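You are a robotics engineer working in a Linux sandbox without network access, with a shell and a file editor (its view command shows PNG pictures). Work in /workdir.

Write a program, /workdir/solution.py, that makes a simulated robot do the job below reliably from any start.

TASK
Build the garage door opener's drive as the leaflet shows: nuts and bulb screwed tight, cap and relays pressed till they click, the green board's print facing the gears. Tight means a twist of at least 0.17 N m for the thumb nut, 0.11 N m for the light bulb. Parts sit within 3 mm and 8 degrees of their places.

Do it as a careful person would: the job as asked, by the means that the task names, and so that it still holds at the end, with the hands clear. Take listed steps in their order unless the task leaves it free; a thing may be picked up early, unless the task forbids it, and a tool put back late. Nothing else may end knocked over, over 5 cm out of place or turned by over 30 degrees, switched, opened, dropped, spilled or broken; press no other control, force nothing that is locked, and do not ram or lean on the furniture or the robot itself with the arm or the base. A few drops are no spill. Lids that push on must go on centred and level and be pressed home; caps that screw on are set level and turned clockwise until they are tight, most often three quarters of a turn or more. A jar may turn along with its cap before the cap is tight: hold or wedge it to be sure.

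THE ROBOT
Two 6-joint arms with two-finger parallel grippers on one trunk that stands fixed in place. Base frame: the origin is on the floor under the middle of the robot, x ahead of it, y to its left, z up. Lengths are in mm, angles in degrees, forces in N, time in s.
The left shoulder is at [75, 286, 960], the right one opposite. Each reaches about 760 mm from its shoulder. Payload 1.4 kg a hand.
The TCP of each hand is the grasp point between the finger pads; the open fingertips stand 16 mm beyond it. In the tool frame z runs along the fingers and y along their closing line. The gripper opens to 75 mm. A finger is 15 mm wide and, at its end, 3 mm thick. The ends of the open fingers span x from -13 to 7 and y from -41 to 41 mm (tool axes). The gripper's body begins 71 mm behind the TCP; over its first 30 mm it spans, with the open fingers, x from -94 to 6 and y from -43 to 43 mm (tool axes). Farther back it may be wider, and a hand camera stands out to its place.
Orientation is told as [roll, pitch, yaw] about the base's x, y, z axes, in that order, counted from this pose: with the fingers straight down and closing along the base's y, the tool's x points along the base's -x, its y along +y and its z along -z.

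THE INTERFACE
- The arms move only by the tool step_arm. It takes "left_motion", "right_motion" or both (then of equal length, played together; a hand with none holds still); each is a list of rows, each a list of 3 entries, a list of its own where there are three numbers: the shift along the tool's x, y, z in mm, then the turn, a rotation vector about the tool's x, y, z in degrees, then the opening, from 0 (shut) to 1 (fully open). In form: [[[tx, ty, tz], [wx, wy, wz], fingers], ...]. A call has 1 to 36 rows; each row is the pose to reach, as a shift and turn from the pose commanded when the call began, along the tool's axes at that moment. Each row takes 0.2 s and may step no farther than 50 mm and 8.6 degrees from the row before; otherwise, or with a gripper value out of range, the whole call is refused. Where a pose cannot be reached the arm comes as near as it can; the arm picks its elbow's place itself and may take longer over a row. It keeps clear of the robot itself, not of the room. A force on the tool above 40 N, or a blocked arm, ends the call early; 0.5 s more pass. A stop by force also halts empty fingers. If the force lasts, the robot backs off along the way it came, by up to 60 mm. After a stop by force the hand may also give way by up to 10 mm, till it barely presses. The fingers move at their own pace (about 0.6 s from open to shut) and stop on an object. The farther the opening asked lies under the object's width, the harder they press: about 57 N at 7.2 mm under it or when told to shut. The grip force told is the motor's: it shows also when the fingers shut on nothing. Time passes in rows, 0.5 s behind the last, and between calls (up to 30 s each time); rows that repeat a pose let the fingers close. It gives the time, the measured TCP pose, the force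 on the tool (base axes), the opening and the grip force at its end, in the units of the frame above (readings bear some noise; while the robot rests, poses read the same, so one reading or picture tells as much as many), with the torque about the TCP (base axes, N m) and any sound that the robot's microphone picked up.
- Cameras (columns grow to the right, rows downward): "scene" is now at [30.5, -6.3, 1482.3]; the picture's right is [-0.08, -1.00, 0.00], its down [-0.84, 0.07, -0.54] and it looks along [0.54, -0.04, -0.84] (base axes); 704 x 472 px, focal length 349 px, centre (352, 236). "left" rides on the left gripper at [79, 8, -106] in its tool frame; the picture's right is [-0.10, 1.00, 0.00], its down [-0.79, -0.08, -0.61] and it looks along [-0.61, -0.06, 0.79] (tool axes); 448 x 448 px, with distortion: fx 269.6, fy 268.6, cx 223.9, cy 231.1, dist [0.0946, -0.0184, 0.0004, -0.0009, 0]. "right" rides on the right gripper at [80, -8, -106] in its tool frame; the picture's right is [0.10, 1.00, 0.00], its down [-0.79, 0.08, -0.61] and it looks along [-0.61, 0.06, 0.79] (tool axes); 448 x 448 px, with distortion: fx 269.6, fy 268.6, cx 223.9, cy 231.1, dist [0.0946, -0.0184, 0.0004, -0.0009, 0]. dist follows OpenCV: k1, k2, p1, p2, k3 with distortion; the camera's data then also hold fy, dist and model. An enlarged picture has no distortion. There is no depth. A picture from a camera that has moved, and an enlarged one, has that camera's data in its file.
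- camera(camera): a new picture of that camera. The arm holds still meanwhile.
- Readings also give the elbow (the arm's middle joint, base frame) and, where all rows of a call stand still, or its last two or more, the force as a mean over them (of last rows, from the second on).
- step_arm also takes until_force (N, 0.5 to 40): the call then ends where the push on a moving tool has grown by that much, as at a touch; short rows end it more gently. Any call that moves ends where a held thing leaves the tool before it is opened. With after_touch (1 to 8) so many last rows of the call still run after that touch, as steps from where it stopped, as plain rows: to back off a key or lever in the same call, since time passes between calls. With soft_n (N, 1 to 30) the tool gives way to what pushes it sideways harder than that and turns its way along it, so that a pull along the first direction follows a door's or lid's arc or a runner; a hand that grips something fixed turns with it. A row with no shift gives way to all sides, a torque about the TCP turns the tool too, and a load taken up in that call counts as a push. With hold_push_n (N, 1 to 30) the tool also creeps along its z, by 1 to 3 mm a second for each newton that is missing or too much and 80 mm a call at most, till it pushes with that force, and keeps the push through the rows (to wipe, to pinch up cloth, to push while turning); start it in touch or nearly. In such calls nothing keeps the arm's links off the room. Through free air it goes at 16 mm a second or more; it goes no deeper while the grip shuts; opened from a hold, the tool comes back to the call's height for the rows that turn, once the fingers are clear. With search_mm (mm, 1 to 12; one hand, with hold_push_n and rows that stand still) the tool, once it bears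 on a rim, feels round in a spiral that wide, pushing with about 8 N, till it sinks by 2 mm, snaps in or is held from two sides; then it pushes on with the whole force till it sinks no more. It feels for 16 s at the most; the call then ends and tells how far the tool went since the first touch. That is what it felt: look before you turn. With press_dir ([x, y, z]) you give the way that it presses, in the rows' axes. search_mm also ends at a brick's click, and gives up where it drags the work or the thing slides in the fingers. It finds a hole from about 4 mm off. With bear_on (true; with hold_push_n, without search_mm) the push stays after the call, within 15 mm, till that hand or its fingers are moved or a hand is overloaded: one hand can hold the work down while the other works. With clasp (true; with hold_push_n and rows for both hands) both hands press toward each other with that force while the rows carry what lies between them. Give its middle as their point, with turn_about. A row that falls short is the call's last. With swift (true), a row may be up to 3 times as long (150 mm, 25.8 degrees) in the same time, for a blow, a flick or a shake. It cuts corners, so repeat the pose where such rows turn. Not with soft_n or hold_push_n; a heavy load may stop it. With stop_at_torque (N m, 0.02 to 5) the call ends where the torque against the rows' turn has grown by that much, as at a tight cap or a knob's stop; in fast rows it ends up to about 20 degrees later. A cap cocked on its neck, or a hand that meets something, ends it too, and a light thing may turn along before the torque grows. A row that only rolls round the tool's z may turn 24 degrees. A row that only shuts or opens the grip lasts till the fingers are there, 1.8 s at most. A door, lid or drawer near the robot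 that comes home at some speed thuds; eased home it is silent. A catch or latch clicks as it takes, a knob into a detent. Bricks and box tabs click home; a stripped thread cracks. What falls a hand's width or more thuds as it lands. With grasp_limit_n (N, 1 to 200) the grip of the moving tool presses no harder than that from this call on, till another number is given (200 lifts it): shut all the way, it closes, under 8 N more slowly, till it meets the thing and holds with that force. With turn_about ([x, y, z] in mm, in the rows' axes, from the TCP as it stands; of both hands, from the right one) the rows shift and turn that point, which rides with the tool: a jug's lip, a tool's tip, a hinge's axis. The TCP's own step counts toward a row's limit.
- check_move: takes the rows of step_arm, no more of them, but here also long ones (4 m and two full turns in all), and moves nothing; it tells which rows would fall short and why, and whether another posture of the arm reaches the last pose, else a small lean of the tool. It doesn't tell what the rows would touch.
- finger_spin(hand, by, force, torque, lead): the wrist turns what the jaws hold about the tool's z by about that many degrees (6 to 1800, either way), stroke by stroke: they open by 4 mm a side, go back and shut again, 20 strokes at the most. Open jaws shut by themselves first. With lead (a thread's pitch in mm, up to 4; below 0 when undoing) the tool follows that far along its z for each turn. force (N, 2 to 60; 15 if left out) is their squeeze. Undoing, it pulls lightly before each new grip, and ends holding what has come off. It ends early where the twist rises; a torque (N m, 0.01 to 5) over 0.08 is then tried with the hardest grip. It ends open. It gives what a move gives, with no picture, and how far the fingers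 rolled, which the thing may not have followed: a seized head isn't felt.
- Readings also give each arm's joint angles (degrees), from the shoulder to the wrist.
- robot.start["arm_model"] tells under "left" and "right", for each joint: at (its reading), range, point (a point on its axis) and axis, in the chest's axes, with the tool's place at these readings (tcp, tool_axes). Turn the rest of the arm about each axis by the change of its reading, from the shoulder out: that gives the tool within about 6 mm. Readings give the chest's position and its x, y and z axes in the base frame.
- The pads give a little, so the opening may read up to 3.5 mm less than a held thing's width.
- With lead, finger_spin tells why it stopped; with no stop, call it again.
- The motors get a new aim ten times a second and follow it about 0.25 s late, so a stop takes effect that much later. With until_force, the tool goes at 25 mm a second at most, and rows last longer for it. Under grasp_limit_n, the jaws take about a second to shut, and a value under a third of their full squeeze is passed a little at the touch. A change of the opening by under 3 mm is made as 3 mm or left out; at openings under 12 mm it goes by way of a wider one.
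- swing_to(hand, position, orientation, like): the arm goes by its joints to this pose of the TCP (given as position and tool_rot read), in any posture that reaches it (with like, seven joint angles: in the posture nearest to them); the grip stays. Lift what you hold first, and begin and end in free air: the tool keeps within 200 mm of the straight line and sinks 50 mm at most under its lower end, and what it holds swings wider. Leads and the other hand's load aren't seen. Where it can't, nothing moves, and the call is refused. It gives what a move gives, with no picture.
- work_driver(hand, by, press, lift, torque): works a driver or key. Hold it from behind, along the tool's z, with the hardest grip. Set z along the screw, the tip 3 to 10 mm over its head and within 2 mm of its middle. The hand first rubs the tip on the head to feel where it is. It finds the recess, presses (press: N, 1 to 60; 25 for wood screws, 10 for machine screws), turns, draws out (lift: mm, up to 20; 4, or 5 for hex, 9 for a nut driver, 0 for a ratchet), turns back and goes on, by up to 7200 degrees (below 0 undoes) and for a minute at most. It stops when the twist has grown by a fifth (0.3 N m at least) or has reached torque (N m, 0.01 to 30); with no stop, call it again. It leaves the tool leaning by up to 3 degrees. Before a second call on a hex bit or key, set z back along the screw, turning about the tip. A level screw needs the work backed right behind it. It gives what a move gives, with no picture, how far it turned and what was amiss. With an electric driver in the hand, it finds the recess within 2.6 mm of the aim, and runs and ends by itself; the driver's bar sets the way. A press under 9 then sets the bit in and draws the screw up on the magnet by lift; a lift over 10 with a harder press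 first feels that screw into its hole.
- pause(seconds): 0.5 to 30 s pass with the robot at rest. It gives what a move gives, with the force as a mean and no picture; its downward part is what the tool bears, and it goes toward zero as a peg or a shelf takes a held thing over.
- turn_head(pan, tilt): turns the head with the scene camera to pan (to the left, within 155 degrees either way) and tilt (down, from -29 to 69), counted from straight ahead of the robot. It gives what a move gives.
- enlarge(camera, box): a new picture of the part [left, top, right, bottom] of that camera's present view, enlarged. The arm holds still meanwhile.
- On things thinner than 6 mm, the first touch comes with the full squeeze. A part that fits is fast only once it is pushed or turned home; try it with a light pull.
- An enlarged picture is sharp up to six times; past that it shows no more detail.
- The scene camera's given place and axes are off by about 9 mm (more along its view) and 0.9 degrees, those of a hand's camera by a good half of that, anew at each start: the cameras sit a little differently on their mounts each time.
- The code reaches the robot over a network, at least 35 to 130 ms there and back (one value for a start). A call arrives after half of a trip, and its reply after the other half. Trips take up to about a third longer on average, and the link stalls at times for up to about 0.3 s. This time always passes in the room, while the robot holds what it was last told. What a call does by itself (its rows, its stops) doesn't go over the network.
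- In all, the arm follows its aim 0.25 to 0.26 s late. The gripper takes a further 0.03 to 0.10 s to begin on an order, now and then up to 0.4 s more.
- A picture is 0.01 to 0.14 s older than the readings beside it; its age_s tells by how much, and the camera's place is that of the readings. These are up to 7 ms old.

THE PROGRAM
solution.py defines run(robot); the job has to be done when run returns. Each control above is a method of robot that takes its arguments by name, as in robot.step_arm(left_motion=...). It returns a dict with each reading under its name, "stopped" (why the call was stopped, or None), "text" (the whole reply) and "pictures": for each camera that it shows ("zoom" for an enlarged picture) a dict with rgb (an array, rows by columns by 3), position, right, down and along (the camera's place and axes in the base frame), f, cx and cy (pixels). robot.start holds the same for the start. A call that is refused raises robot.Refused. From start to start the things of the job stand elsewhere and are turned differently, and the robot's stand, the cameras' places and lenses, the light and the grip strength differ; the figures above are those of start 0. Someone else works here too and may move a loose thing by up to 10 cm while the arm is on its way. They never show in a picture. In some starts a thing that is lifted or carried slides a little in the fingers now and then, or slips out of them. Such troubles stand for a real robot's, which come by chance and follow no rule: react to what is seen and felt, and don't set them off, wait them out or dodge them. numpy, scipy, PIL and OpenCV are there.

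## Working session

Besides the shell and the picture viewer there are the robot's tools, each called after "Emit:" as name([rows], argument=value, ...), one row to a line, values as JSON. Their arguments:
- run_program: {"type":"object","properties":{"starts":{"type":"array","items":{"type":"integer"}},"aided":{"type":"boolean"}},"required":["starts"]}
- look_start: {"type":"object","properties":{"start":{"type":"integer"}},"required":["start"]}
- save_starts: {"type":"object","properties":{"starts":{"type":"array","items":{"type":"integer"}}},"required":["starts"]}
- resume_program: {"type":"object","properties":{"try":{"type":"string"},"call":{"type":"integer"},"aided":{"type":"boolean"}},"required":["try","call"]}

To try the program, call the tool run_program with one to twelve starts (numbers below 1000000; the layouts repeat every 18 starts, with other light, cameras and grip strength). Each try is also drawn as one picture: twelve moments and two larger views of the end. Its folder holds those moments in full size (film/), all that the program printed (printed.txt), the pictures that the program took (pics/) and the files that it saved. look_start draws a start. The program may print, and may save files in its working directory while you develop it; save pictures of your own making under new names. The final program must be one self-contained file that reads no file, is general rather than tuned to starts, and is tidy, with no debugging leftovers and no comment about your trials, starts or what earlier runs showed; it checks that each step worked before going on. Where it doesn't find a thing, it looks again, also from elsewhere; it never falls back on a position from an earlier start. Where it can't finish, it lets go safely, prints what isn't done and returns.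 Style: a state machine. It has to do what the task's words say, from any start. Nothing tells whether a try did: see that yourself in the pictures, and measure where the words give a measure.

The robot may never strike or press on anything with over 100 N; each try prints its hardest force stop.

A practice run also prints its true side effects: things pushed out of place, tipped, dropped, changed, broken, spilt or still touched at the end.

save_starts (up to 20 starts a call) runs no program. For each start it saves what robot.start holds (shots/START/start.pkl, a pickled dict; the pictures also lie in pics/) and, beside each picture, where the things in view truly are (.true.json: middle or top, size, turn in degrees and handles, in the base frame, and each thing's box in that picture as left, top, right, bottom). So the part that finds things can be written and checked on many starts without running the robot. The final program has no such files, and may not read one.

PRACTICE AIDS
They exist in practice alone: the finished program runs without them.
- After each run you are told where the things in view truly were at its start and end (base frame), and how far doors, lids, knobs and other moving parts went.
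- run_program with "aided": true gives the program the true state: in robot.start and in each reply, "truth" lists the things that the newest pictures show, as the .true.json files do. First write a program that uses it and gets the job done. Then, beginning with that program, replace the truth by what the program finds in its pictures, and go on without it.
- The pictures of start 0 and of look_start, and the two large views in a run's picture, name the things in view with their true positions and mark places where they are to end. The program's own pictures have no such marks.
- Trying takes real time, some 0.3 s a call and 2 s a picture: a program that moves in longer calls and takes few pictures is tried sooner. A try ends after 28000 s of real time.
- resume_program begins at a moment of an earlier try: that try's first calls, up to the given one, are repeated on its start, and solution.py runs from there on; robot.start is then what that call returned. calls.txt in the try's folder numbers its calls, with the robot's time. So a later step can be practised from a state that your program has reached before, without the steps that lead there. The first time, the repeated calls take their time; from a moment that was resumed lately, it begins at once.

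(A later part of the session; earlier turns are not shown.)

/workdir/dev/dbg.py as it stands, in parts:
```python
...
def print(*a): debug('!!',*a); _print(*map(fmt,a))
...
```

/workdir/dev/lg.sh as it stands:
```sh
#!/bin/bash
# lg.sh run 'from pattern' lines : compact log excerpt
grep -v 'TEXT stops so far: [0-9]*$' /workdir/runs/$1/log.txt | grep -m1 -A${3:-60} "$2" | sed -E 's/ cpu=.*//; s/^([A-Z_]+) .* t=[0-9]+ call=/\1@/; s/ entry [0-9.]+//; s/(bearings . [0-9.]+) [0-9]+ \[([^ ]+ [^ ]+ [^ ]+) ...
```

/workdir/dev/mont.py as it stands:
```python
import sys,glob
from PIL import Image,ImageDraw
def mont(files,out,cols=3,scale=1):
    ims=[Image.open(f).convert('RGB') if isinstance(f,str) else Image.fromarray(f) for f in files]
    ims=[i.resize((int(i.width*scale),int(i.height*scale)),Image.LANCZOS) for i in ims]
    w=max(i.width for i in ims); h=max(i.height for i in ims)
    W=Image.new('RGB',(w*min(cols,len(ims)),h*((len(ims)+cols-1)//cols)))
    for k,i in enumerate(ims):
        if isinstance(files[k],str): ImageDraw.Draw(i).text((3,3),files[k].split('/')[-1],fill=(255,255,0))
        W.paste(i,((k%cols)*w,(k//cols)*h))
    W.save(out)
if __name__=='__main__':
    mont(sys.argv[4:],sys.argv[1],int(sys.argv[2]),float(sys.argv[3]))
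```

Emit:
run_program(starts=[3,0,4,13,109,116])

```text
start 3: the program ran to its end; ended at 1086 s after 682 calls; force stops 0; side effects: none; picture: runs/013_start3/film.png
truly, at the start (base frame, mm): opener chassis middle [540.0, -20.0, 788.0], turned -90.0 degrees; flanged bushing middle [434.0, 173.0, 760.0], turned 24.0 degrees; flanged bushing middle [522.0, 401.0, 748.0], turned 74.0 degrees; drive shaft middle [610.0, 328.0, 804.0], turned -86.0 degrees; drive gear middle [536.0, 184.0, 766.0], turned -86.0 degrees; limit gear middle [427.0, 234.0, 763.0], turned -132.0 degrees; long spacer middle [615.0, 256.0, 787.0], turned -86.0 degrees; long spacer middle [620.0, 184.0, 787.0], turned -86.0 degrees; bearing plate middle [528.0, 290.0, 763.0], turned -86.0 degrees; chain sprocket middle [398.0, -407.0, 755.0], turned -135.0 degrees; start capacitor middle [589.0, -212.0, 786.0], turned 153.0 degrees; logic board middle [610.0, -305.0, 780.0], turned -90.0 degrees; thumb nut middle [446.0, -233.0, 759.0], turned -90.0 degrees; thumb nut middle [475.0, -311.0, 759.0], turned 146.0 degrees; shaft cap middle [491.0, -358.0, 759.0], turned -170.0 degrees; motor relay middle [395.0, -275.0, 756.0], turned 165.0 degrees
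truly, at the end (base frame, mm): opener chassis middle [539.0, 4.0, 788.0], turned -94.0 degrees; flanged bushing middle [538.0, 50.0, 818.0], turned 4.0 degrees; flanged bushing middle [538.0, 50.0, 761.0], turned 99.0 degrees; drive shaft middle [538.0, 49.0, 801.0], turned -141.0 degrees; drive gear middle [538.0, 49.0, 794.0], turned -70.0 degrees; limit gear middle [491.0, 54.0, 791.0], turned -146.0 degrees; long spacer middle [534.0, 6.0, 782.0], turned -43.0 degrees; long spacer middle [541.0, 94.0, 782.0], turned -93.0 degrees; bearing plate middle [538.0, 49.0, 819.0], turned -95.0 degrees; chain sprocket middle [398.0, -407.0, 755.0], turned -135.0 degrees; start capacitor middle [589.0, -212.0, 786.0], turned 153.0 degrees; logic board middle [610.0, -305.0, 780.0], turned -90.0 degrees; thumb nut middle [446.0, -233.0, 759.0], turned -90.0 degrees; thumb nut middle [541.0, 94.0, 829.0], turned 105.0 degrees; shaft cap middle [491.0, -358.0, 759.0], turned -170.0 degrees; motor relay middle [395.0, -275.0, 756.0], turned 165.0 degrees
late at first thumb nut
failed: [] troubles: 1

start 0: the program ran to its end; ended at 511 s after 342 calls; force stops 0; side effects: none; picture: runs/013_start0/film.png
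truly, at the start (base frame, mm): opener chassis middle [517.0, -11.0, 788.0], turned -117.0 degrees; flanged bushing middle [370.0, 202.0, 760.0], turned 38.0 degrees; flanged bushing middle [385.0, 343.0, 760.0], turned 45.0 degrees; drive shaft middle [564.0, 337.0, 804.0], turned -90.0 degrees; drive gear middle [444.0, 180.0, 766.0], turned 90.0 degrees; limit gear middle [363.0, 400.0, 751.0], turned 9.0 degrees; long spacer middle [564.0, 265.0, 787.0], turned -90.0 degrees; bearing plate middle [480.0, 305.0, 763.0], turned -90.0 degrees; chain sprocket middle [351.0, -424.0, 755.0], turned -4.0 degrees; start capacitor middle [592.0, -226.0, 786.0], turned -142.0 degrees; logic board middle [557.0, -317.0, 780.0], turned -95.0 degrees; thumb nut middle [391.0, -328.0, 759.0], turned 97.0 degrees; thumb nut middle [482.0, -254.0, 759.0], turned 25.0 degrees; shaft cap middle [578.0, -418.0, 759.0], turned 18.0 degrees; motor relay middle [364.0, -281.0, 762.0], turned -168.0 degrees; motor relay middle [439.0, -384.0, 762.0], turned 69.0 degrees
truly, at the end (base frame, mm): opener chassis middle [518.0, -8.0, 788.0], turned -117.0 degrees; flanged bushing middle [370.0, 202.0, 760.0], turned 38.0 degrees; flanged bushing middle [533.0, 35.0, 761.0], turned 33.0 degrees; drive shaft middle [533.0, 35.0, 801.0], turned -117.0 degrees; drive gear middle [534.0, 35.0, 794.0], turned 81.0 degrees; limit gear middle [492.0, 56.0, 791.0], turned 35.0 degrees; long spacer middle [514.0, -4.0, 782.0], turned -41.0 degrees; long spacer middle [554.0, 74.0, 782.0], turned -57.0 degrees; bearing plate middle [479.0, 192.0, 754.0], turned 90.0 degrees; chain sprocket middle [351.0, -424.0, 755.0], turned -4.0 degrees; start capacitor middle [592.0, -226.0, 786.0],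 turned -142.0 degrees; logic board middle [557.0, -317.0, 780.0], turned -95.0 degrees; thumb nut middle [391.0, -328.0, 759.0], turned 97.0 degrees; thumb nut middle [482.0, -254.0, 759.0], turned 25.0 degrees; shaft cap middle [578.0, -418.0, 759.0], turned 18.0 degrees; motor relay middle [364.0, -281.0, 762.0], turned -168.0 degrees
failed: ['plate'] troubles: 3

start 4: the program ran to its end; ended at 1079 s after 653 calls; force stops 0; side effects: none; picture: runs/013_start4/film.png
truly, at the start (base frame, mm): opener chassis middle [494.0, 92.0, 788.0], turned -99.0 degrees; flanged bushing middle [395.0, 302.0, 760.0], turned 167.0 degrees; flanged bushing middle [391.0, 490.0, 751.0], turned 131.0 degrees; drive shaft middle [586.0, 429.0, 804.0], turned -93.0 degrees; drive gear middle [524.0, 293.0, 766.0], turned 0.0 degrees; limit gear middle [427.0, 389.0, 763.0], turned -59.0 degrees; long spacer middle [583.0, 357.0, 787.0], turned -93.0 degrees; long spacer middle [579.0, 285.0, 787.0], turned -93.0 degrees; bearing plate middle [501.0, 401.0, 763.0], turned -93.0 degrees; chain sprocket middle [394.0, -327.0, 755.0], turned 112.0 degrees; start capacitor middle [625.0, -189.0, 775.0], turned -121.0 degrees; logic board middle [560.0, -205.0, 780.0], turned -90.0 degrees; thumb nut middle [349.0, -211.0, 750.0], turned 121.0 degrees; thumb nut middle [422.0, -262.0, 759.0], turned 126.0 degrees; shaft cap middle [530.0, -265.0, 759.0], turned -142.0 degrees; motor relay middle [459.0, -97.0, 762.0], turned 88.0 degrees
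truly, at the end (base frame, mm): opener chassis middle [494.0, 92.0, 788.0], turned -99.0 degrees; flanged bushing middle [496.0, 137.0, 761.0], turned 68.0 degrees; flanged bushing middle [496.0, 137.0, 818.0], turned -73.0 degrees; drive shaft middle [496.0, 137.0, 801.0], turned -162.0 degrees; drive gear middle [496.0, 137.0, 794.0], turned 110.0 degrees; limit gear middle [450.0, 144.0, 791.0], turned -6.0 degrees; long spacer middle [489.0, 94.0, 782.0], turned -150.0 degrees; long spacer middle [502.0, 181.0, 782.0], turned -117.0 degrees; bearing plate middle [495.0, 138.0, 819.0], turned 81.0 degrees; chain sprocket middle [394.0, -327.0, 755.0], turned 112.0 degrees; start capacitor middle [625.0, -189.0, 775.0], turned -121.0 degrees; logic board middle [560.0, -205.0, 780.0], turned -90.0 degrees; thumb nut middle [503.0, 181.0, 829.0], turned -10.0 degrees; thumb nut middle [422.0, -262.0, 759.0], turned 126.0 degrees; shaft cap middle [530.0, -265.0, 759.0], turned -142.0 degrees; motor relay middle [459.0, -97.0, 762.0], turned 89.0 degrees
late at first thumb nut
failed: [] troubles: 0

start 13: the program ran to its end; ended at 1108 s after 659 calls; force stops 0; side effects: none; picture: runs/013_start13/film.png
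truly, at the start (base frame, mm): opener chassis middle [514.0, 71.0, 788.0], turned -86.0 degrees; flanged bushing middle [367.0, 268.0, 748.0], turned -167.0 degrees; flanged bushing middle [438.0, 466.0, 760.0], turned 124.0 degrees; drive shaft middle [614.0, 437.0, 804.0], turned -90.0 degrees; drive gear middle [397.0, 389.0, 762.0], turned 17.0 degrees; limit gear middle [577.0, 503.0, 751.0], turned 9.0 degrees; long spacer middle [614.0, 293.0, 787.0], turned -90.0 degrees; bearing plate middle [530.0, 405.0, 763.0], turned -90.0 degrees; chain sprocket middle [441.0, -219.0, 760.0], turned 0.0 degrees; start capacitor middle [705.0, -171.0, 757.0], turned -90.0 degrees; logic board middle [610.0, -205.0, 780.0], turned -90.0 degrees; thumb nut middle [461.0, -327.0, 752.0], turned 0.0 degrees; thumb nut middle [401.0, -90.0, 750.0], turned 170.0 degrees; shaft cap middle [520.0, -161.0, 759.0], turned 112.0 degrees; motor relay middle [439.0, -176.0, 762.0], turned -118.0 degrees; motor relay middle [489.0, -247.0, 762.0], turned -118.0 degrees
truly, at the end (base frame, mm): opener chassis middle [514.0, 71.0, 788.0], turned -86.0 degrees; flanged bushing middle [505.0, 115.0, 818.0], turned 81.0 degrees; flanged bushing middle [505.0, 116.0, 761.0], turned 37.0 degrees; drive shaft middle [505.0, 116.0, 801.0], turned -176.0 degrees; drive gear middle [505.0, 115.0, 794.0], turned -136.0 degrees; limit gear middle [459.0, 113.0, 791.0], turned 49.0 degrees; long spacer middle [503.0, 160.0, 782.0], turned -71.0 degrees; long spacer middle [509.0, 72.0, 782.0], turned -132.0 degrees; bearing plate middle [505.0, 115.0, 819.0], turned -86.0 degrees; chain sprocket middle [441.0, -219.0, 760.0], turned 0.0 degrees; start capacitor middle [705.0, -171.0,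 757.0], turned -90.0 degrees; logic board middle [610.0, -205.0, 780.0], turned -90.0 degrees; thumb nut middle [461.0, -327.0, 752.0], turned 0.0 degrees; thumb nut middle [503.0, 160.0, 829.0], turned 57.0 degrees; shaft cap middle [520.0, -161.0, 759.0], turned 112.0 degrees; motor relay middle [439.0, -176.0, 762.0], turned -120.0 degrees
late at first thumb nut
failed: [] troubles: 1

start 109: the program ran to its end; ended at 984 s after 640 calls; force stops 0; side effects: drive bulb is still touched; picture: runs/013_start109/film.png
truly, at the start (base frame, mm): opener chassis middle [485.0, 142.0, 788.0], turned -86.0 degrees; flanged bushing middle [424.0, 328.0, 760.0], turned -88.0 degrees; flanged bushing middle [349.0, 367.0, 748.0], turned -70.0 degrees; drive shaft middle [587.0, 478.0, 804.0], turned -88.0 degrees; drive gear middle [508.0, 337.0, 766.0], turned -88.0 degrees; limit gear middle [398.0, 518.0, 759.0], turned 0.0 degrees; long spacer middle [589.0, 406.0, 787.0], turned -88.0 degrees; long spacer middle [592.0, 334.0, 787.0], turned -88.0 degrees; bearing plate middle [504.0, 443.0, 763.0], turned -88.0 degrees; chain sprocket middle [376.0, -199.0, 760.0], turned -67.0 degrees; start capacitor middle [543.0, -3.0, 765.0], turned -32.0 degrees; logic board middle [560.0, -155.0, 780.0], turned -90.0 degrees; thumb nut middle [607.0, -273.0, 750.0], turned -169.0 degrees; thumb nut middle [389.0, -122.0, 759.0], turned 94.0 degrees; shaft cap middle [488.0, -196.0, 759.0], turned 71.0 degrees; motor relay middle [441.0, -141.0, 762.0], turned -146.0 degrees
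truly, at the end (base frame, mm): opener chassis middle [485.0, 142.0, 788.0], turned -86.0 degrees; flanged bushing middle [424.0, 328.0, 760.0], turned -88.0 degrees; flanged bushing middle [349.0, 367.0, 748.0], turned -70.0 degrees; drive shaft middle [587.0, 478.0, 804.0], turned -88.0 degrees; drive gear middle [508.0, 337.0, 766.0], turned -88.0 degrees; limit gear middle [398.0, 518.0, 759.0], turned 0.0 degrees; long spacer middle [589.0, 406.0, 787.0], turned -88.0 degrees; bearing plate middle [504.0, 443.0, 763.0], turned -88.0 degrees; chain sprocket middle [372.0, -197.0, 760.0], turned -68.0 degrees; start capacitor middle [426.0, -101.0, 770.0], turned -70.0 degrees; logic board middle [551.0, 172.0, 775.0], turned -86.0 degrees; thumb nut middle [605.0, -273.0, 747.0], turned -167.0 degrees; thumb nut middle [382.0, -122.0, 759.0], turned 97.0 degrees; shaft cap middle [484.0, -196.0, 759.0], turned 70.0 degrees; motor relay middle [441.0, 32.0, 771.0], turned -85.0 degrees; motor relay middle [439.0, 66.0, 771.0], turned -85.0 degrees
late at bulb
failed: ['capacitor'] troubles: 3

start 116: the program ran to its end; ended at 1103 s after 726 calls; force stops 0; side effects: none; picture: runs/013_start116/film.png
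truly, at the start (base frame, mm): opener chassis middle [499.0, -76.0, 788.0], turned -94.0 degrees; flanged bushing middle [392.0, 211.0, 751.0], turned -137.0 degrees; flanged bushing middle [464.0, 175.0, 760.0], turned 137.0 degrees; drive shaft middle [614.0, 287.0, 804.0], turned -90.0 degrees; drive gear middle [530.0, 149.0, 766.0], turned -90.0 degrees; limit gear middle [468.0, 344.0, 756.0], turned -30.0 degrees; long spacer middle [614.0, 215.0, 787.0], turned -90.0 degrees; long spacer middle [614.0, 143.0, 787.0], turned -90.0 degrees; bearing plate middle [530.0, 255.0, 763.0], turned -90.0 degrees; chain sprocket middle [450.0, -464.0, 760.0], turned -11.0 degrees; start capacitor middle [712.0, -278.0, 757.0], turned -87.0 degrees; logic board middle [610.0, -355.0, 780.0], turned -90.0 degrees; thumb nut middle [490.0, -290.0, 759.0], turned -97.0 degrees; thumb nut middle [573.0, -303.0, 759.0], turned -19.0 degrees; shaft cap middle [440.0, -400.0, 759.0], turned -95.0 degrees; motor relay middle [578.0, -247.0, 762.0], turned 103.0 degrees
truly, at the end (base frame, mm): opener chassis middle [494.0, -73.0, 788.0], turned -92.0 degrees; flanged bushing middle [392.0, 211.0, 751.0], turned -137.0 degrees; flanged bushing middle [464.0, 175.0, 760.0], turned 137.0 degrees; drive shaft middle [614.0, 287.0, 804.0], turned -90.0 degrees; drive gear middle [530.0, 149.0, 766.0], turned -90.0 degrees; limit gear middle [468.0, 344.0, 756.0], turned -30.0 degrees; long spacer middle [614.0, 215.0, 787.0], turned -90.0 degrees; long spacer middle [614.0, 143.0, 787.0], turned -90.0 degrees; bearing plate middle [530.0, 255.0, 763.0], turned -90.0 degrees; chain sprocket middle [451.0, -464.0, 760.0], turned -11.0 degrees; start capacitor middle [528.0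, -391.0, 770.0], turned 0.0 degrees; logic board middle [563.0, -50.0, 775.0], turned -92.0 degrees; thumb nut middle [491.0, -290.0, 759.0], turned -97.0 degrees; thumb nut middle [574.0, -303.0, 759.0], turned -19.0 degrees; shaft cap middle [441.0, -400.0, 759.0], turned -95.0 degrees; motor relay middle [439.0, -177.0, 771.0], turned -92.0 degrees
late at bulb
failed: ['capacitor'] troubles: 4
```

```bash
cd /workdir; for s in 3 4 13; do echo == $s; grep '^NEXT\|!!\|^SCREW' runs/013_start$s/log.txt | sed -E 's/ call.*//' | tr '\n' ';'; echo; done; dev/lg.sh 013_start4 '^INSERT first thumb' 22; grep '^   turn\|stroke' runs/013_start4/log.txt | sed 's/\.0\b//g;s/\.00\b//g' | cut -c1-150
```

```text
== 3
NEXT  t=83;NEXT lower bushing t=122;NEXT shaft t=168;NEXT limit gear t=215;NEXT drive gear t=263;NEXT first spacer t=316;NEXT second spacer t=365;NEXT plate t=416;NEXT upper bushing t=468;   !! first thumb nut: the chassis is not to be seen;SCREW first thumb nut t=551;
== 4
NEXT  t=81;NEXT lower bushing t=135;NEXT shaft t=180;NEXT limit gear t=230;NEXT drive gear t=282;NEXT first spacer t=330;NEXT second spacer t=381;NEXT plate t=428;NEXT upper bushing t=482;SCREW first thumb nut t=544;
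== 13
NEXT  t=77;NEXT lower bushing t=126;NEXT shaft t=170;NEXT limit gear t=215;NEXT drive gear t=267;NEXT first spacer t=318;NEXT second spacer t=368;NEXT plate t=416;   !! upper bushing: the part is no longer where it was;NEXT upper bushing t=526;SCREW first thumb nut t=586;

INSERT@355 | #90 bearings l 0.75 [0.5 -1.2 0.1] | aligned 0 [-2.5 0.5 20.5] | lowered 0 [0.2 -0.6 10.3] 
START_THREAD@361 | started -7.00 [-1.9 -2.1 6.3] [-0.5 -0.1 -3.2 0.2 -0.1 0.0] 
RELEASE@362 
VERIFY@365 | #91 bearings l 0.75 [1.3 0.8 -0.7] | #92 sight l 0.60 120 [0.3 -0.1 1.3] turn 1.70 | verify 0.60 [-0.1 0.3 7.5] [0.3 7.5 1.7] 
SCREW@368 | stroke left [195.0 60.0] 0.00 | #93 bearings l 0.78 [1.1 -1.1 0.2] | #94 bearings l 0.80 [-0.1 0.8 1.2] | #95 sight l 0.64 115 [0.47 0.21 -0.20] turn 3.40 | turn 0 h 7.42 sq 8 8.90 24.00 [23.0 -5.0 3.0] -0.97 0.04 -1.00 | [7.0 -2.0 -1.0] -0.16 0.06 -0.80 | [10.0 -3.0 3.0] 0.09 0.07 -0.7 | #96 bearings l 0.79 [-0.34 -0.71 -0.40] | #97 sight l 0.64 114 [-0.04 -0.07 -0.27] turn 0.30 | turn 1 h 7.05 sq 8 11.30 24.30 [23.0 -5.0 2.0] -0.94 0.06 -0.60 | [-4.0 1.0 -4.0] -0.01 0.04 -0.40 | [9.0 -3.0 2.0] 0.07 0.03 -0.6 | #98 bearings l 0.79 [-0.12 -0.48 -0.14] | #99 sight l 0.65 114 [-0.09 -0.18 -0.32] turn 0.10 | turn 2 h 6.49 sq 8 9.70 24.00 [8.0 -2.0 -1.0] -0.38 0.04 -0.60 | [12.0 -3.0 -0.0] -0.19 0.08 -0.60 | [-11.0 3.0 -3.0] -0.27 0.06 - 
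   stroke left [195 60] 0
   turn 0 h 7.42 sq 8 8.90 24 [23 -5 3] -0.97 0.04 -1 | [7 -2 -1] -0.16 0.06 -0.80 | [10 -3 3] 0.09 0.07 -0.70 | 
   turn 1 h 7.05 sq 8 11.30 24.30 [23 -5 2] -0.94 0.06 -0.60 | [-4 1 -4] -0.01 0.04 -0.40 | [9 -3 2] 0.07 0.03 -0.60 | 
   turn 2 h 6.49 sq 8 9.70 24 [8 -2 -1] -0.38 0.04 -0.60 | [12 -3 -0] -0.19 0.08 -0.60 | [-11 3 -3] -0.27 0.06 -0.90 | 
   turn 3 h 6.14 sq 8 8.30 24 [12 -2 -0] -0.50 0.02 -0.60 | [20 -5 2] -0.28 0.02 -0.60 | [-14 4 -4] -0.29 0.01 -0.70 | 
   turn 4 h 5.48 sq 8 11.50 24.30 [19 -4 1] -0.82 0.03 -0.90 | [1 -1 -3] -0.08 0.05 -0.60 | [1 -1 0] -0.06 0.05 -0.70 | 
   turn 5 h 5.18 sq 8 10.20 23.70 [6 -2 -2] -0.31 0.08 -0.60 | [15 -4 -0] -0.20 0.09 -0.40 | [2 -1 -1] -0.06 0.04 -0.80 | 
   turn 6 h 4.52 sq 8 6.10 24 [15 -3 0] -0.62 0.08 -0.50 | [29 -8 4] -0.37 0.09 -0.60 | [-28 9 -7] -0.55 0.05 -0.70 | 
   turn 7 h 4.13 sq 8 11.20 24.30 [2 -1 -3] -0.15 0.02 -0.50 | [27 -7 3] -0.37 0.07 -0.60 | [-7 2 -2] -0.19 0.04 -0.70 | 
   turn 8 h 3.86 sq 8 7.80 24 [11 -2 -0] -0.50 0.09 -0.70 | [16 -5 1] -0.27 0.05 -0.70 | [-25 7 -6] -0.47 0.06 -0.70 | 
   turn 9 h 3.37 sq 8 10.30 24.30 [5 -2 -1] -0.29 0.07 -0.80 | [22 -6 2] -0.30 0.08 -0.60 | [-15 4 -3] -0.33 0.05 -0.80 | 
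   turn 10 h 2.97 sq 8 4.80 24.30 [-0 -0 -3] -0.06 0.08 -0.60 | [-9 2 -5] -0.01 0.02 -0.80 | [-13 4 -3] -0.30 0.06 -0.70 | 
   turn 11 h 2.44 sq 8 8.70 24 [11 -3 -1] -0.47 0.03 -0.60 | [24 -6 3] -0.34 0.04 -0.70 | [-13 4 -3] -0.28 0.02 -0.70 | 
   turn 12 h 1.95 sq 8 11.80 24.30 [13 -3 -0] -0.59 0.11 -0.70 | [11 -3 -1] -0.20 0.07 -0.70 | [-18 5 -5] -0.35 0.09 -0.70 | 
   turn 13 h 1.42 sq 8 8.60 24 [10 -2 -1] -0.43 0.07 -0.70 | [10 -3 -1] -0.16 0.06 -0.50 | [-10 3 -3] -0.25 0.03 -0.80 | 
   turn 14 h 1.05 sq 8 10.90 24.30 [26 -5 3] -1.05 0.08 -0.80 | [37 -10 6] -0.45 0.02 -0.60 | [-4 1 -1] -0.13 0.06 -0.60 | 
   turn 15 h 0.61 sq 8 10 24.30 [10 -2 -1] -0.43 0.05 -0.60 | [29 -8 4] -0.39 0.05 -0.70 | [-9 2 -2] -0.23 0.08 -0.80 | 
   turn 16 h 0.13 sq 8 9 24.30 [-1 -0 -4] -0.01 0.03 -0.50 | [26 -7 3] -0.38 0.12 -0.90 | [4 -1 1] -0.06 0.08 -1 | 
   turn 17 h -0.06 sq 8 7.60 24.30 [17 -3 1] -0.80 0.13 -1.30 | [29 -8 4] -0.39 0.08 -0.80 | [-16 5 -3] -0.39 0.10 -1.10 | 
   turn 18 h -0.17 sq 8 7.50 24 [20 -4 2] -0.91 0.09 -1.20 | [8 -2 -1] -0.16 0.10 -0.70 | [-21 6 -4] -0.46 0.13 -1 | 
   turn 19 h -0.09 sq 8 7.50 24 [10 -2 -0] -0.51 0.13 -1.30 | [-1 -0 -2] -0.05 0.03 -0.50 | [1 -1 1] -0.12 0.13 -1.10 | 
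   turn 20 h -0.01 sq 10 8.50 24 [16 -4 1] -0.73 0.11 -1 | [13 -4 1] -0.21 0.05 -0.70 | [-14 4 -2] -0.35 0.11 -1.20 | 
   turn 21 h -0.10 sq 13 11.40 23.70 [27 -6 3] -1.25 0.14 -1.60 | [20 -5 2] -0.31 0.05 -0.90 | [-18 5 -3] -0.46 0.13 -1.60 | 
   turn 22 h -0.01 sq 17 14.80 23.70 [22 -5 2] -1.07 0.12 -1.90 | [32 -8 5] -0.40 0.06 -0.60 | [-27 8 -5] -0.58 0.16 -1.50 | 
   turn 23 h -0.16 sq 22 19.70 23.70 [3 -1 -2] -0.33 0.20 -1.90 | [22 -6 2] -0.39 0.10 -1.20 | [-15 4 -3] -0.38 0.17 -1.30 | 
   turn 24 h -0.07 sq 29 28.20 23.70 [26 -5 3] -1.21 0.15 -1.70 | [22 -6 2] -0.42 0.19 -1.50 | [8 -3 2] 0.03 0.07 -0.80 | 
   turn 25 h -0.04 sq 38 29.60 23.70 [7 -2 -2] -0.44 0.14 -1.40 | [26 -7 3] -0.53 0.19 -1.80 | [19 -6 4] 0.21 0.02 -0.80 | 
   turn 26 h -0.18 sq 49 50.80 23.70 [21 -4 1] -1.12 0.32 -2.60 | [27 -7 3] -0.84 0.52 -4 | [-21 7 -5] -0.71 0.37 -3.10 | 
   turn 27 h -0.12 sq 64 50.90 23.70 [23 -5 2] -1.20 0.33 -2.60 | [28 -7 3] -0.80 0.46 -3.60 | [-20 6 -5] -0.69 0.38 -3.20 | 
```

```bash
cd /workdir; for s in 3 13; do grep '^   turn\|stroke' runs/013_start$s/log.txt | sed -E 's/\[[^]]*\] [-0-9.]+ //g; s/\.0\b//g;s/\.00\b//g' | cut -c1-150 | sed -n '1,3p;16,40p'; done; grep -h 'TEXT' runs/013_start*/log.txt | grep -v 'stops so far: [0-9]*$' | sed -E 's/[0-9.]+/N/g' | sort | uniq -c | sort -rn | head -20 | cut -c1-260
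```

```text
   stroke left [135 0] 30
   turn 0 h 7.55 sq 8 7.60 24.60 0.07 -0.10 | 0.06 -0.10 | 0.04 -0.10 | 
   turn 1 h 7.03 sq 8 7.70 23.90 0.08 -0.40 | 0.04 -0.10 | 0.06 -0.20 | 
   turn 14 h 1.05 sq 8 10.70 24.20 0.08 -0 | 0.06 0 | 0.07 0 | 
   turn 15 h 0.49 sq 8 9.40 23.70 0.06 0.10 | 0.07 -0.30 | 0.06 -0.30 | 
   turn 16 h 0.12 sq 8 7.10 24.40 0.07 -0.70 | 0.09 -0 | 0.10 -0.10 | 
   turn 17 h 0.07 sq 8 6.30 24.40 0.11 -0.80 | 0.05 0.10 | 0.11 -0.30 | 
   turn 18 h 0.10 sq 8 6.20 24.20 0.11 -0.40 | 0.03 0.20 | 0.06 -0.20 | 
   turn 19 h 0.04 sq 10 9.50 23.90 0.17 -0.90 | 0.05 -0.10 | 0.14 -0.50 | 
   turn 20 h 0.04 sq 13 11.80 24.20 0.13 -1 | 0.14 -0.40 | 0.14 -0.10 | 
   turn 21 h 0.02 sq 17 15.40 23.90 0.12 -0.10 | 0.12 -0.60 | 0.13 -0.10 | 
   turn 22 h 0.05 sq 22 19.70 23.90 0.09 -0.30 | 0.16 -0.70 | 0.08 -0.40 | 
   turn 23 h 0.03 sq 29 28.70 23.70 0.14 -1 | 0.20 -0.60 | 0.10 -0.40 | 
   turn 24 h 0.06 sq 38 33.60 23.70 0.17 -0.50 | 0.25 -1.20 | 0.14 -0.60 | 
   turn 25 h -0 sq 49 45.20 23.50 0.39 -2.10 | 0.25 -0.90 | 0.37 -1.90 | 
   turn 26 h 0.02 sq 64 59.20 23.20 0.59 -2.90 | 0.21 -0.50 | 0.43 -2.20 | 
   stroke left [465 330] 10
   turn 0 h 7.31 sq 8 7.20 24.60 0.05 -0.80 | 0.04 -0.80 | 0.03 -0.50 | 
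   turn 1 h 6.77 sq 8 7.60 23.80 0.06 -0.70 | 0.08 -0.60 | 0.06 -0.60 | 
   turn 14 h 0.75 sq 8 8.30 23.80 0.05 -0.70 | 0.05 -0.80 | 0.01 -0.80 | 
   turn 15 h 0.34 sq 8 7.80 24.20 0.03 -0.90 | 0.06 -0.90 | 0.14 -1 | 
   turn 16 h -0.06 sq 8 5.80 24.20 0.12 -0.90 | 0.06 -0.80 | 0.08 -0.90 | 
   turn 17 h -0.02 sq 8 4.10 24.20 0.12 -0.80 | 0.09 -1 | 0.09 -0.80 | 
   turn 18 h -0.01 sq 8 4.70 24.20 0.12 -1.20 | 0.08 -0.90 | 0.08 -0.60 | 
   turn 19 h -0.02 sq 10 9.40 23.80 0.12 -1.10 | 0.06 -1 | 0.16 -1 | 
   turn 20 h -0.08 sq 13 9.50 23.80 0.12 -1.40 | 0.12 -1.20 | 0.10 -1.20 | 
   turn 21 h -0.07 sq 17 13.10 23.80 0.23 -1.60 | 0.11 -1 | 0.17 -1.30 | 
   turn 22 h -0.07 sq 22 18.50 23.80 0.25 -1.70 | 0.18 -1.50 | 0.11 -1.10 | 
   turn 23 h -0.03 sq 29 27.80 23.80 0.11 -1.50 | 0.28 -2.20 | 0.14 -1.50 | 
   turn 24 h -0.07 sq 38 35.50 23.80 0.21 -1.90 | 0.42 -2.70 | 0.26 -2.20 | 
   turn 25 h -0.05 sq 49 48.30 23.80 0.48 -3.20 | 0.57 -3.30 | 0.49 -3.30 | 
   turn 26 h -0.08 sq 64 59.20 23.40 0.67 -4.90 | 0.39 -2.50 | 0.67 -4.40 | 
      3    TEXT heard: snap
      1    TEXT stopped in row N (left hand): the held thing left the tool; the commanded pose is now the measured one
```

```bash
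cd /workdir; for s in 109 116; do  dev/lg.sh 013_start$s '^START_THREAD bulb' 9;  grep '^   turn\|stroke' runs/013_start$s/log.txt | sed -E 's/\[[^]]*\] [-0-9.]+ //g; s/\.0\b//g;s/\.00\b//g' | cut -c1-150 ; done
```

```text
START_THREAD@510 | started -7.00 [-1.1 0.3 7.8] [19.7 19.0 -0.4 -3.8 5.3 -2.9] 
RELEASE@511 
VERIFY@515 | #100 bearings r 0.79 [-0.1 -0.4 -1.4] | #101 sight r 0.59 118 [-0.01 -0.00 0.80] turn 0.70 | verify 0.59 [-0.0 -0.5 8.6] [0.0 8.6 0.7] 
SCREW@518 | stroke left [120.0 15.0] 40.00 | lag l [-0.3 -0.6 1.1 -0.9 -0.3 -0.3] 
   stroke left [120 15] 40
   turn 0 h 8.54 sq 8 6.70 43.50 0.05 -0.50 | 0.08 -0.20 | 0.01 -0.10 | 
   turn 1 h 7.37 sq 8 10.50 43.50 0.07 -0.40 | 0.05 0.10 | 0.05 0.20 | 
   turn 2 h 6.28 sq 8 6.70 44 0.09 -0.20 | 0.05 0.10 | 0.05 -0.10 | 
   turn 3 h 5.25 sq 8 7.90 43.50 0.04 -0.20 | 0.09 -0.30 | 0.05 0.20 | 
   turn 4 h 4.12 sq 8 10.30 42.80 0.07 -0.30 | 0.13 -0 | 0.04 0.10 | 
   turn 5 h 2.99 sq 8 6 44 0.06 -0.30 | 0.06 0.10 | 0.02 0.10 | 
   turn 6 h 2.92 sq 8 7.40 43.20 0.06 -0.20 | 0.05 0.20 | 0.05 -0.20 | 
   turn 7 h 0.98 sq 8 7.80 43.80 0.05 -0.50 | 0.07 -0.20 | 0.03 -0.20 | 
   turn 8 h -0.16 sq 8 6.70 43.50 0.14 -0.60 | 0.26 -1.20 | 0.16 -0.40 | 
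   turn 9 h -0.63 sq 8 5.10 43.50 0.26 -1.70 | 0.24 -1.10 | 0.09 -1.50 | 
   turn 10 h -0.54 sq 8 6.70 43.50 0.25 -1.60 | 0.19 -1.10 | 0.18 -0.80 | 
   turn 11 h -0.69 sq 8 7.40 43.50 0.20 -1.40 | 0.23 -1 | 0.13 -0.80 | 
   turn 12 h -0.61 sq 8 5.80 43.80 0.31 -1.80 | 0.16 -1 | 0.09 -0.30 | 
   turn 13 h -0.68 sq 10 9.30 43.50 0.28 -1.50 | 0.30 -1.80 | 0.21 -0.60 | 
   turn 14 h -0.68 sq 13 12.70 43.50 0.29 -2.30 | 0.36 -1.80 | 0.27 -1.40 | 
   turn 15 h -0.60 sq 17 15 43.20 0.42 -2.30 | 0.42 -2.10 | 0.22 -1.10 | 
   turn 16 h -0.66 sq 22 18.60 43.20 0.48 -3.20 | 0.53 -2.50 | 0.37 -2.20 | 
   turn 17 h -0.58 sq 29 30 43 0.79 -3.80 | 0.99 -4.70 | 0.71 -3 | 
```

```bash
cd /workdir; dev/lg.sh 013_start116 '^LOCATE capacitor' 130 | cut -c1-1500
```

```text
LOCATE@93 | chassis 0.76 [-0.00 -0.09 0.00 -0.00 -0.00 -0.00] 
STUDY@97 | #20 sight r 0.76 220 [-12.6 -1.3 -2.1] turn 179.80 
APPROACH@100 | #21 sight r 0.68 234 [0.2 1.5 0.3] turn 0.20 | pick right 5.39 lean -50 width 35 49 seat 3.04 tilt 89.93 [664.4 -277.9 776.3] | #22 sight r 0.68 232 [0.18 -0.46 -0.03] turn 0.10 
GRASP@106 | reached [0.32 -0.87 -0.36] | closed 33.50 35 [0.0 -1.4 -0.4] 
INSPECT@110 | #23 sight r 0.80 221 [0.48 0.15 0.09] turn 0.30 | seat cost 3.05 0.00 held [-37.8 0.3 40.4] [0.77 -0.01 -0.64] 
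CARRY@111 | #24 bearings r 0.69 [3.7 -3.3 1.6] | #25 sight r 0.83 221 [0.04 -0.02 -0.01] turn 0.10 
INSERT@114 | #26 bearings r 0.70 [0.38 -0.63 -0.41] | aligned 0 [-0.3 -0.0 22.3] | lowered 0 [0.0 -1.1 10.5] | lag r [-0.3 -0.6 -0.3 1.4 -1.3 0.2] | lowered 0 [1.5 -0.1 7.8] | lowered 1 [0.1 0.3 8.7] | lowered 2 [1.0 0.2 8.3] | lowered 3 [-0.5 0.9 8.1] | #27 bearings r 0.72 [-1.1 1.6 -0.6] | #28 sight r 0.82 220 [-0.03 0.12 -0.04] turn 0.20 | aligned 1 [-2.2 -0.4 19.6] [-1.4 -0.4 0.0] | lowered 0 [-0.7 -0.5 8.9] | lowered 0 [0.6 1.4 7.4] | lowered 1 [-1.5 2.0 8.4] | lowered 2 [-0.9 1.1 8.0] | lowered 3 [-1.0 1.0 7.5] | #29 bearings r 0.70 [-0.42 0.49 0.55] | #30 sight r 0.83 221 [-0.01 0.07 -0.15] turn 0.10 | aligned 2 [2.3 0.4 23.8] [1.3 -0.7 0.0] | lowered 0 [2.1 1.0 17.9] | lowered 1 [-1.7 2.6 9.7] | lag r [-0.3 -0.9 -0.6 2.1 -0.5 0.1] | lowered 0 [1.0 0.5 8.2] | lowered 1 [1.0 0.5 8.8] | lowered 2 [1.0 0.4 8.5] | lowered 3 [0.9 0.3 8.2] | #31 bearings r 0.69 [1.1 -2.2 -0.5] | #32 sight r 0.82 221 [-0.08 0.10 -0.09] turn 0.10 | aligned 3 [-1.0 1.4 23.1] [-0.5 1.4 0.0] | lag r [-0.0 0.0 -0.6 1.2 -0.4 -0.3] | lowered 0 [0.0 0.9 15.7] | lowered 1 [-0.5 1.2 9.2] | lag r [-0.1 -0.8 -0.5 1.7 -0.8 -0.1] | lowered 0 [1.0 1.0 8.2] | lowered 1 [-0.1 1.4 8.9] | lowered 2 [-0.2 1.5 8.7] | lowered 3 [-0.2 1.2 8.4] | #33 bearings r 0.71 [-1.3 2.1 -0.3] | #34 sight r 0.87 221 [-0.02 0.03 -0.13] turn 0.10 | aligned 4 [0.1 -0.9 24.2] [-0.6 -1.4 0.0] | lowered 0 [-0.3 0.4 13.3] | lowered 0 [0.2 0.1 7.6] | lowered 1 [-0.4 1.3 8.3] | lowered 2 [-0.4 0.6 8.0] | lowered 3 [0.4 0.2 7.9] | #35 be
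RECOVER@204 
INSPECT@206 | #39 sight r 0.81 204 [-0.02 0.44 0.09] turn 0.80 | seat cost 3.13 0.00 held [-39.2 -0.7 39.7] [0.78 0.01 -0.63] 
CARRY@207 | #40 bearings r 0.71 [-0.22 0.47 0.28] | #41 sight r 0.77 196 [0.03 0.35 0.18] turn 0.70 
INSERT@210 | #42 bearings r 0.70 [-0.5 1.7 0.3] | aligned 0 [0.1 -0.7 22.7] [-0.00 0.00 0.00] | lowered 0 [0.2 2.2 12.3] | lag r [-0.2 -1.1 -0.1 1.1 -0.8 -0.0] | lowered 0 [1.5 1.7 8.5] | lowered 1 [0.2 3.1 9.7] | lowered 2 [0.7 2.0 9.3] | lowered 3 [0.5 2.1 9.0] | #43 bearings r 0.71 [-0.89 0.18 -0.94] | #44 sight r 0.76 201 [-0.07 -0.61 -0.47] turn 1.30 | aligned 1 [0.1 -1.6 22.5] [-0.3 -1.5 0.0] | lowered 0 [-0.5 0.8 13.2] | lag r [-0.2 -0.7 -0.9 1.9 -0.3 -0.2] | lowered 0 [0.6 0.3 7.3] | lowered 1 [0.7 1.2 8.2] | lowered 2 [-0.6 1.5 8.1] | lowered 3 [-0.1 0.2 7.9] | #45 bearings r 0.69 [0.15 0.25 0.79] | #46 sight r 0.83 220 [-0.04 -0.02 -0.10] turn 0.10 | aligned 2 [1.2 0.7 23.8] [1.2 0.8 0.0] | lowered 0 [0.6 1.2 11.5] | lag r [-0.3 -1.0 -0.2 1.8 -0.8 -0.2] | lowered 0 [0.8 0.9 8.3] | lowered 1 [0.2 3.0 9.0] | lowered 2 [0.4 1.0 8.7] | lowered 3 [0.6 1.5 8.5] | #47 bearings r 0.69 [0.7 -2.2 -0.9] | #48 sight r 0.83 220 [-0.06 0.07 -0.04] turn 0.10 | aligned 3 [-0.7 0.5 23.6] [-1.5 0.2 0.0] | lowered 0 [-0.9 0.9 14.6] | lowered 0 [-0.8 1.1 8.0] | lowered 1 [-0.9 1.1 8.5] | lowered 2 [-0.8 0.9 8.4] | lowered 3 [-0.9 0.9 8.0] | #49 bearings r 0.70 [-1.3 2.0 -0.3] | #50 sight r 0.85 220 [-0.01 0.04 -0.11] turn 0.00 | aligned 4 [-1.5 -1.3 23.0] [0.9 -1.2 0.0] | lowered 0 [2.6 -0.1 19.3] | lowered 1 [-1.9 2.3 9.1] | lag r [-0.4 -0.8 -0.5 1.7 -0.6 -0.4] 
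```

```bash
cd /workdir; grep -h -A12 '^RELEASE capacitor' runs/012_start1*/log.txt | grep 'verify\|sight\|NEXT\|!!' | head -12; ls shots start0 start0/pics; python - <<'E'
import json,glob
for f in glob.glob('/workdir/shots/*/pics/*scene*.true.json')[:1]:
    d=json.load(open(f)); print(type(d)); 
    for t in (d if isinstance(d,list) else d.get('things',d)): print(t)
E
```

```text
   #36 sight l 0.65 171 [-1.6 3.3 4.9] turn 1.50
   verify 0.65 [-4.0 -2.2 4.9] [3.7 4.9 1.5]
   #38 sight r 0.71 175 [-2.2 -2.6 4.9] turn 1.90
   verify 0.71 [3.7 -2.6 4.9] [3.4 4.9 1.9]
   #40 sight r 0.68 182 [-4.9 0.6 5.4] turn 1.50
   verify 0.68 [-0.4 -5.8 5.4] [4.9 5.4 1.5]
   !! capacitor: the part does not sit in its place
   #49 sight r 0.69 184 [-1.1 2.6 5.3] turn 2.30
   verify 0.69 [-3.7 -2.2 5.4] [2.9 5.3 2.3]
   #51 sight r 0.76 166 [-2.3 -1.7 5.1] turn 1.80
   verify 0.76 [2.4 -3.1 5.1] [2.9 5.1 1.8]
   #53 sight r 0.68 167 [0.5 -3.6 4.8] turn 1.20
shots:
0
1
10
11
12
13
14
15
16
17
2
3
4
5
6
7
8
9

start0:
pics

start0/pics:
000_left.json
000_left.png
000_right.json
000_right.png
000_scene.json
000_scene.png
<class 'dict'>
{'name': 'opener chassis', 'centre': [540.0, -20.0, 788.0], 'size': [250.0, 170.0, 97.0], 'yaw': -90.0, 'tilt': 0, 'foot_top_z': [740.0, 837.0], 'box': [302, 263, 404, 327]}
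{'name': 'flanged bushing', 'centre': [434.0, 173.0, 760.0], 'size': [26.0, 26.0, 17.0], 'yaw': 24.0, 'tilt': 0, 'foot_top_z': [752.0, 769.0], 'box': [266, 325, 277, 337]}
{'name': 'flanged bushing', 'centre': [522.0, 401.0, 748.0], 'size': [26.0, 26.0, 17.0], 'yaw': 74.0, 'tilt': 0, 'foot_top_z': [740.0, 757.0], 'box': [184, 297, 195, 308]}
{'name': 'drive shaft', 'centre': [610.0, 328.0, 804.0], 'size': [18.0, 18.0, 104.0], 'yaw': -86.0, 'tilt': 0, 'foot_top_z': [752.0, 856.0], 'box': [214, 248, 228, 273]}
{'name': 'drive gear', 'centre': [536.0, 184.0, 766.0], 'size': [58.0, 58.0, 28.0], 'yaw': -86.0, 'tilt': 0, 'foot_top_z': [752.0, 780.0], 'box': [262, 285, 286, 307]}
{'name': 'limit gear', 'centre': [427.0, 234.0, 763.0], 'size': [34.0, 34.0, 22.0], 'yaw': -132.0, 'tilt': 0, 'foot_top_z': [752.0, 774.0], 'box': [238, 328, 254, 343]}
{'name': 'long spacer', 'centre': [615.0, 256.0, 787.0], 'size': [16.0, 16.0, 70.0], 'yaw': -86.0, 'tilt': 0, 'foot_top_z': [752.0, 822.0], 'box': [244, 255, 256, 276]}
{'name': 'long spacer', 'centre': [620.0, 184.0, 787.0], 'size': [16.0, 16.0, 70.0], 'yaw': -86.0, 'tilt': 0, 'foot_top_z': [752.0, 822.0], 'box': [272, 253, 282, 274]}
{'name': 'bearing plate', 'centre': [528.0, 290.0, 763.0], 'size': [118.0, 32.0, 5.0], 'yaw': -86.0, 'tilt': 0, 'foot_top_z': [761.0, 766.0], 'box': [207, 291, 256, 305]}
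{'name': 'chain sprocket', 'centre': [398.0, -407.0, 755.0], 'size': [40.0, 40.0, 16.0], 'yaw': -135.0, 'tilt': 24, 'foot_top_z': [736.0, 774.0], 'box': [508, 338, 526, 356]}
{'name': 'start capacitor', 'centre': [589.0, -212.0, 786.0], 'size': [34.0, 34.0, 69.0], 'yaw': 153.0, 'tilt': 0, 'foot_top_z': [752.0, 821.0], 'box': [416, 262, 433, 286]}
{'name': 'logic board', 'centre': [610.0, -305.0, 780.0], 'size': [60.0, 9.0, 56.0], 'yaw': -90.0, 'tilt': 1, 'foot_top_z': [752.0, 808.0], 'box': [445, 261, 470, 274]}
{'name': 'thumb nut', 'centre': [446.0, -233.0, 759.0], 'size': [25.0, 25.0, 14.0], 'yaw': -90.0, 'tilt': 0, 'foot_top_z': [752.0, 766.0], 'box': [435, 321, 446, 332]}
{'name': 'thumb nut', 'centre': [475.0, -311.0, 759.0], 'size': [25.0, 25.0, 14.0], 'yaw': 146.0, 'tilt': 0, 'foot_top_z': [752.0, 766.0], 'box': [464, 311, 475, 322]}
{'name': 'shaft cap', 'centre': [491.0, -358.0, 759.0], 'size': [20.0, 20.0, 14.0], 'yaw': -170.0, 'tilt': 0, 'foot_top_z': [752.0, 766.0], 'box': [482, 307, 491, 316]}
{'name': 'motor relay', 'centre': [395.0, -275.0, 756.0], 'size': [20.0, 26.0, 30.0], 'yaw': 165.0, 'tilt': 90, 'foot_top_z': [740.0, 771.0], 'box': [454, 340, 470, 356]}
```

```bash
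cd /workdir/dev; python mont.py /tmp/m.png 4 0.9 ../runs/013_start116/dbg/0{24,26,27,28}.jpg
```

```text
(no output)
```

View /tmp/m.png

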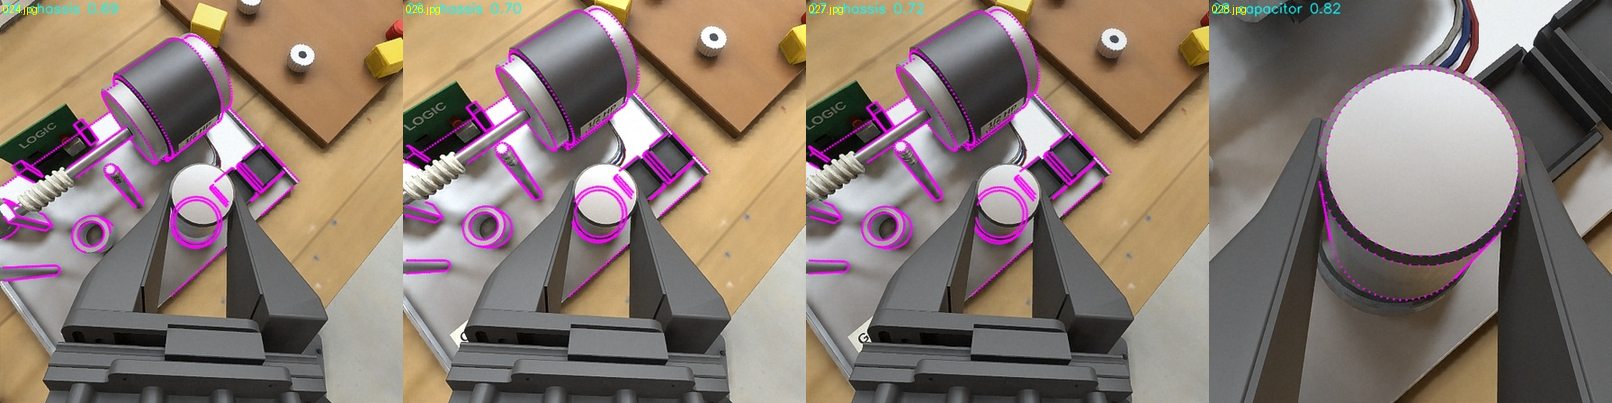

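```bash
cd /workdir/dev; python mont.py /tmp/m.png 4 0.9 ../runs/013_start116/dbg/0{20,21,22,23}.jpg ../runs/012_start116/dbg/0{30,31,36,38}.jpg; cd ..; grep -n 'capacitor' runs/013_start109/log.txt | head -5; dev/lg.sh 013_start109 '^LOCATE capacitor' 40 | cut -c1-600
```

```text
82:LOCATE capacitor t=202 call=138 cpu=49
97:STUDY capacitor t=209 call=149 cpu=73
99:APPROACH capacitor t=240 call=152 cpu=74
103:GRASP capacitor t=259 call=158 cpu=85
107:INSPECT capacitor t=265 call=162 cpu=85

LOCATE@138 | gone relay 0.59 | gone relay 0.63 | gone cap 0.78 | gone sprocket 0.84 | gone thumb nut 0.61 | gone thumb nut 0.91 | tray moved right 0.84 0.81 [-3.7 0.0 0.0 -0.0 -0.0 -1.0] | chassis 0.73 [-0.00 0.00 -0.00 0.00 0.00 0.01] | found relay [1.2 0.0] [456.9 -245.4 764.7] | found relay [1.2 0.0] [457.4 -124.5 764.6] | found cap [1.3 0.0] [492.2 -188.7 754.5] | found sprocket [0.98 0.00] [379.3 -190.2 754.2] | found thumb nut [0.4 1.2 0.0] [393.5 -112.9 754.0] | found thumb nut [0.4 0.4 0.5 0.3 0.5 1.1 0.0] [605.8 -260.7 754.5] 
STUDY@149 | #31 sight r 0.75 216 [-0.1 -7.8 -8.1] turn 179.80 
APPROACH@152 | #32 sight r 0.68 215 [-1.0 -0.1 -1.5] turn 0.50 | pick right 13.19 lean -80 width 35 49 seat 1006.72 tilt 105.16 [546.9 -0.1 767.5] | #33 sight r 0.65 215 [-0.24 -0.20 -0.26] turn 0.10 
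GRASP@158 | reached [-0.42 0.92 -0.40] | closed 33.70 35 [-0.07 0.62 -0.04] | lag r [0.0 1.2 -0.3 0.6 0.0 0.2] 
INSPECT@162 | #34 sight r 0.61 196 [0.14 -0.16 -0.04] turn 0.10 | seat cost 1006.23 0.00 held [-31.8 -0.1 14.6] [0.98 0.00 -0.17] 
HANDOVER@163 | #35 sight r 0.69 197 [-0.17 -0.00 0.13] turn 0.10 | #36 sight l 0.78 206 [-1.3 -1.4 3.3] turn 0.70 | #37 sight l 0.78 210 [0.38 0.23 0.04] turn 0.40 | reached [-2.4 -1.1 1.2] | closed 33.70 35 [-2.4 -0.2 1.1] 
INSPECT@178 | #38 sight l 0.81 212 [0.12 -0.01 0.03] turn 0.20 | seat cost 0.00 0.00 held [2.3 -0.0 55.9] [-0.01 -0.00 -1.00] 
CARRY@179 | #39 bearings l 0.70 [0.2 2.9 -1.2] | #40 sight l 0.81 212 [0.06 -0.03 0.15] turn 0.10 
INSERT@182 
```

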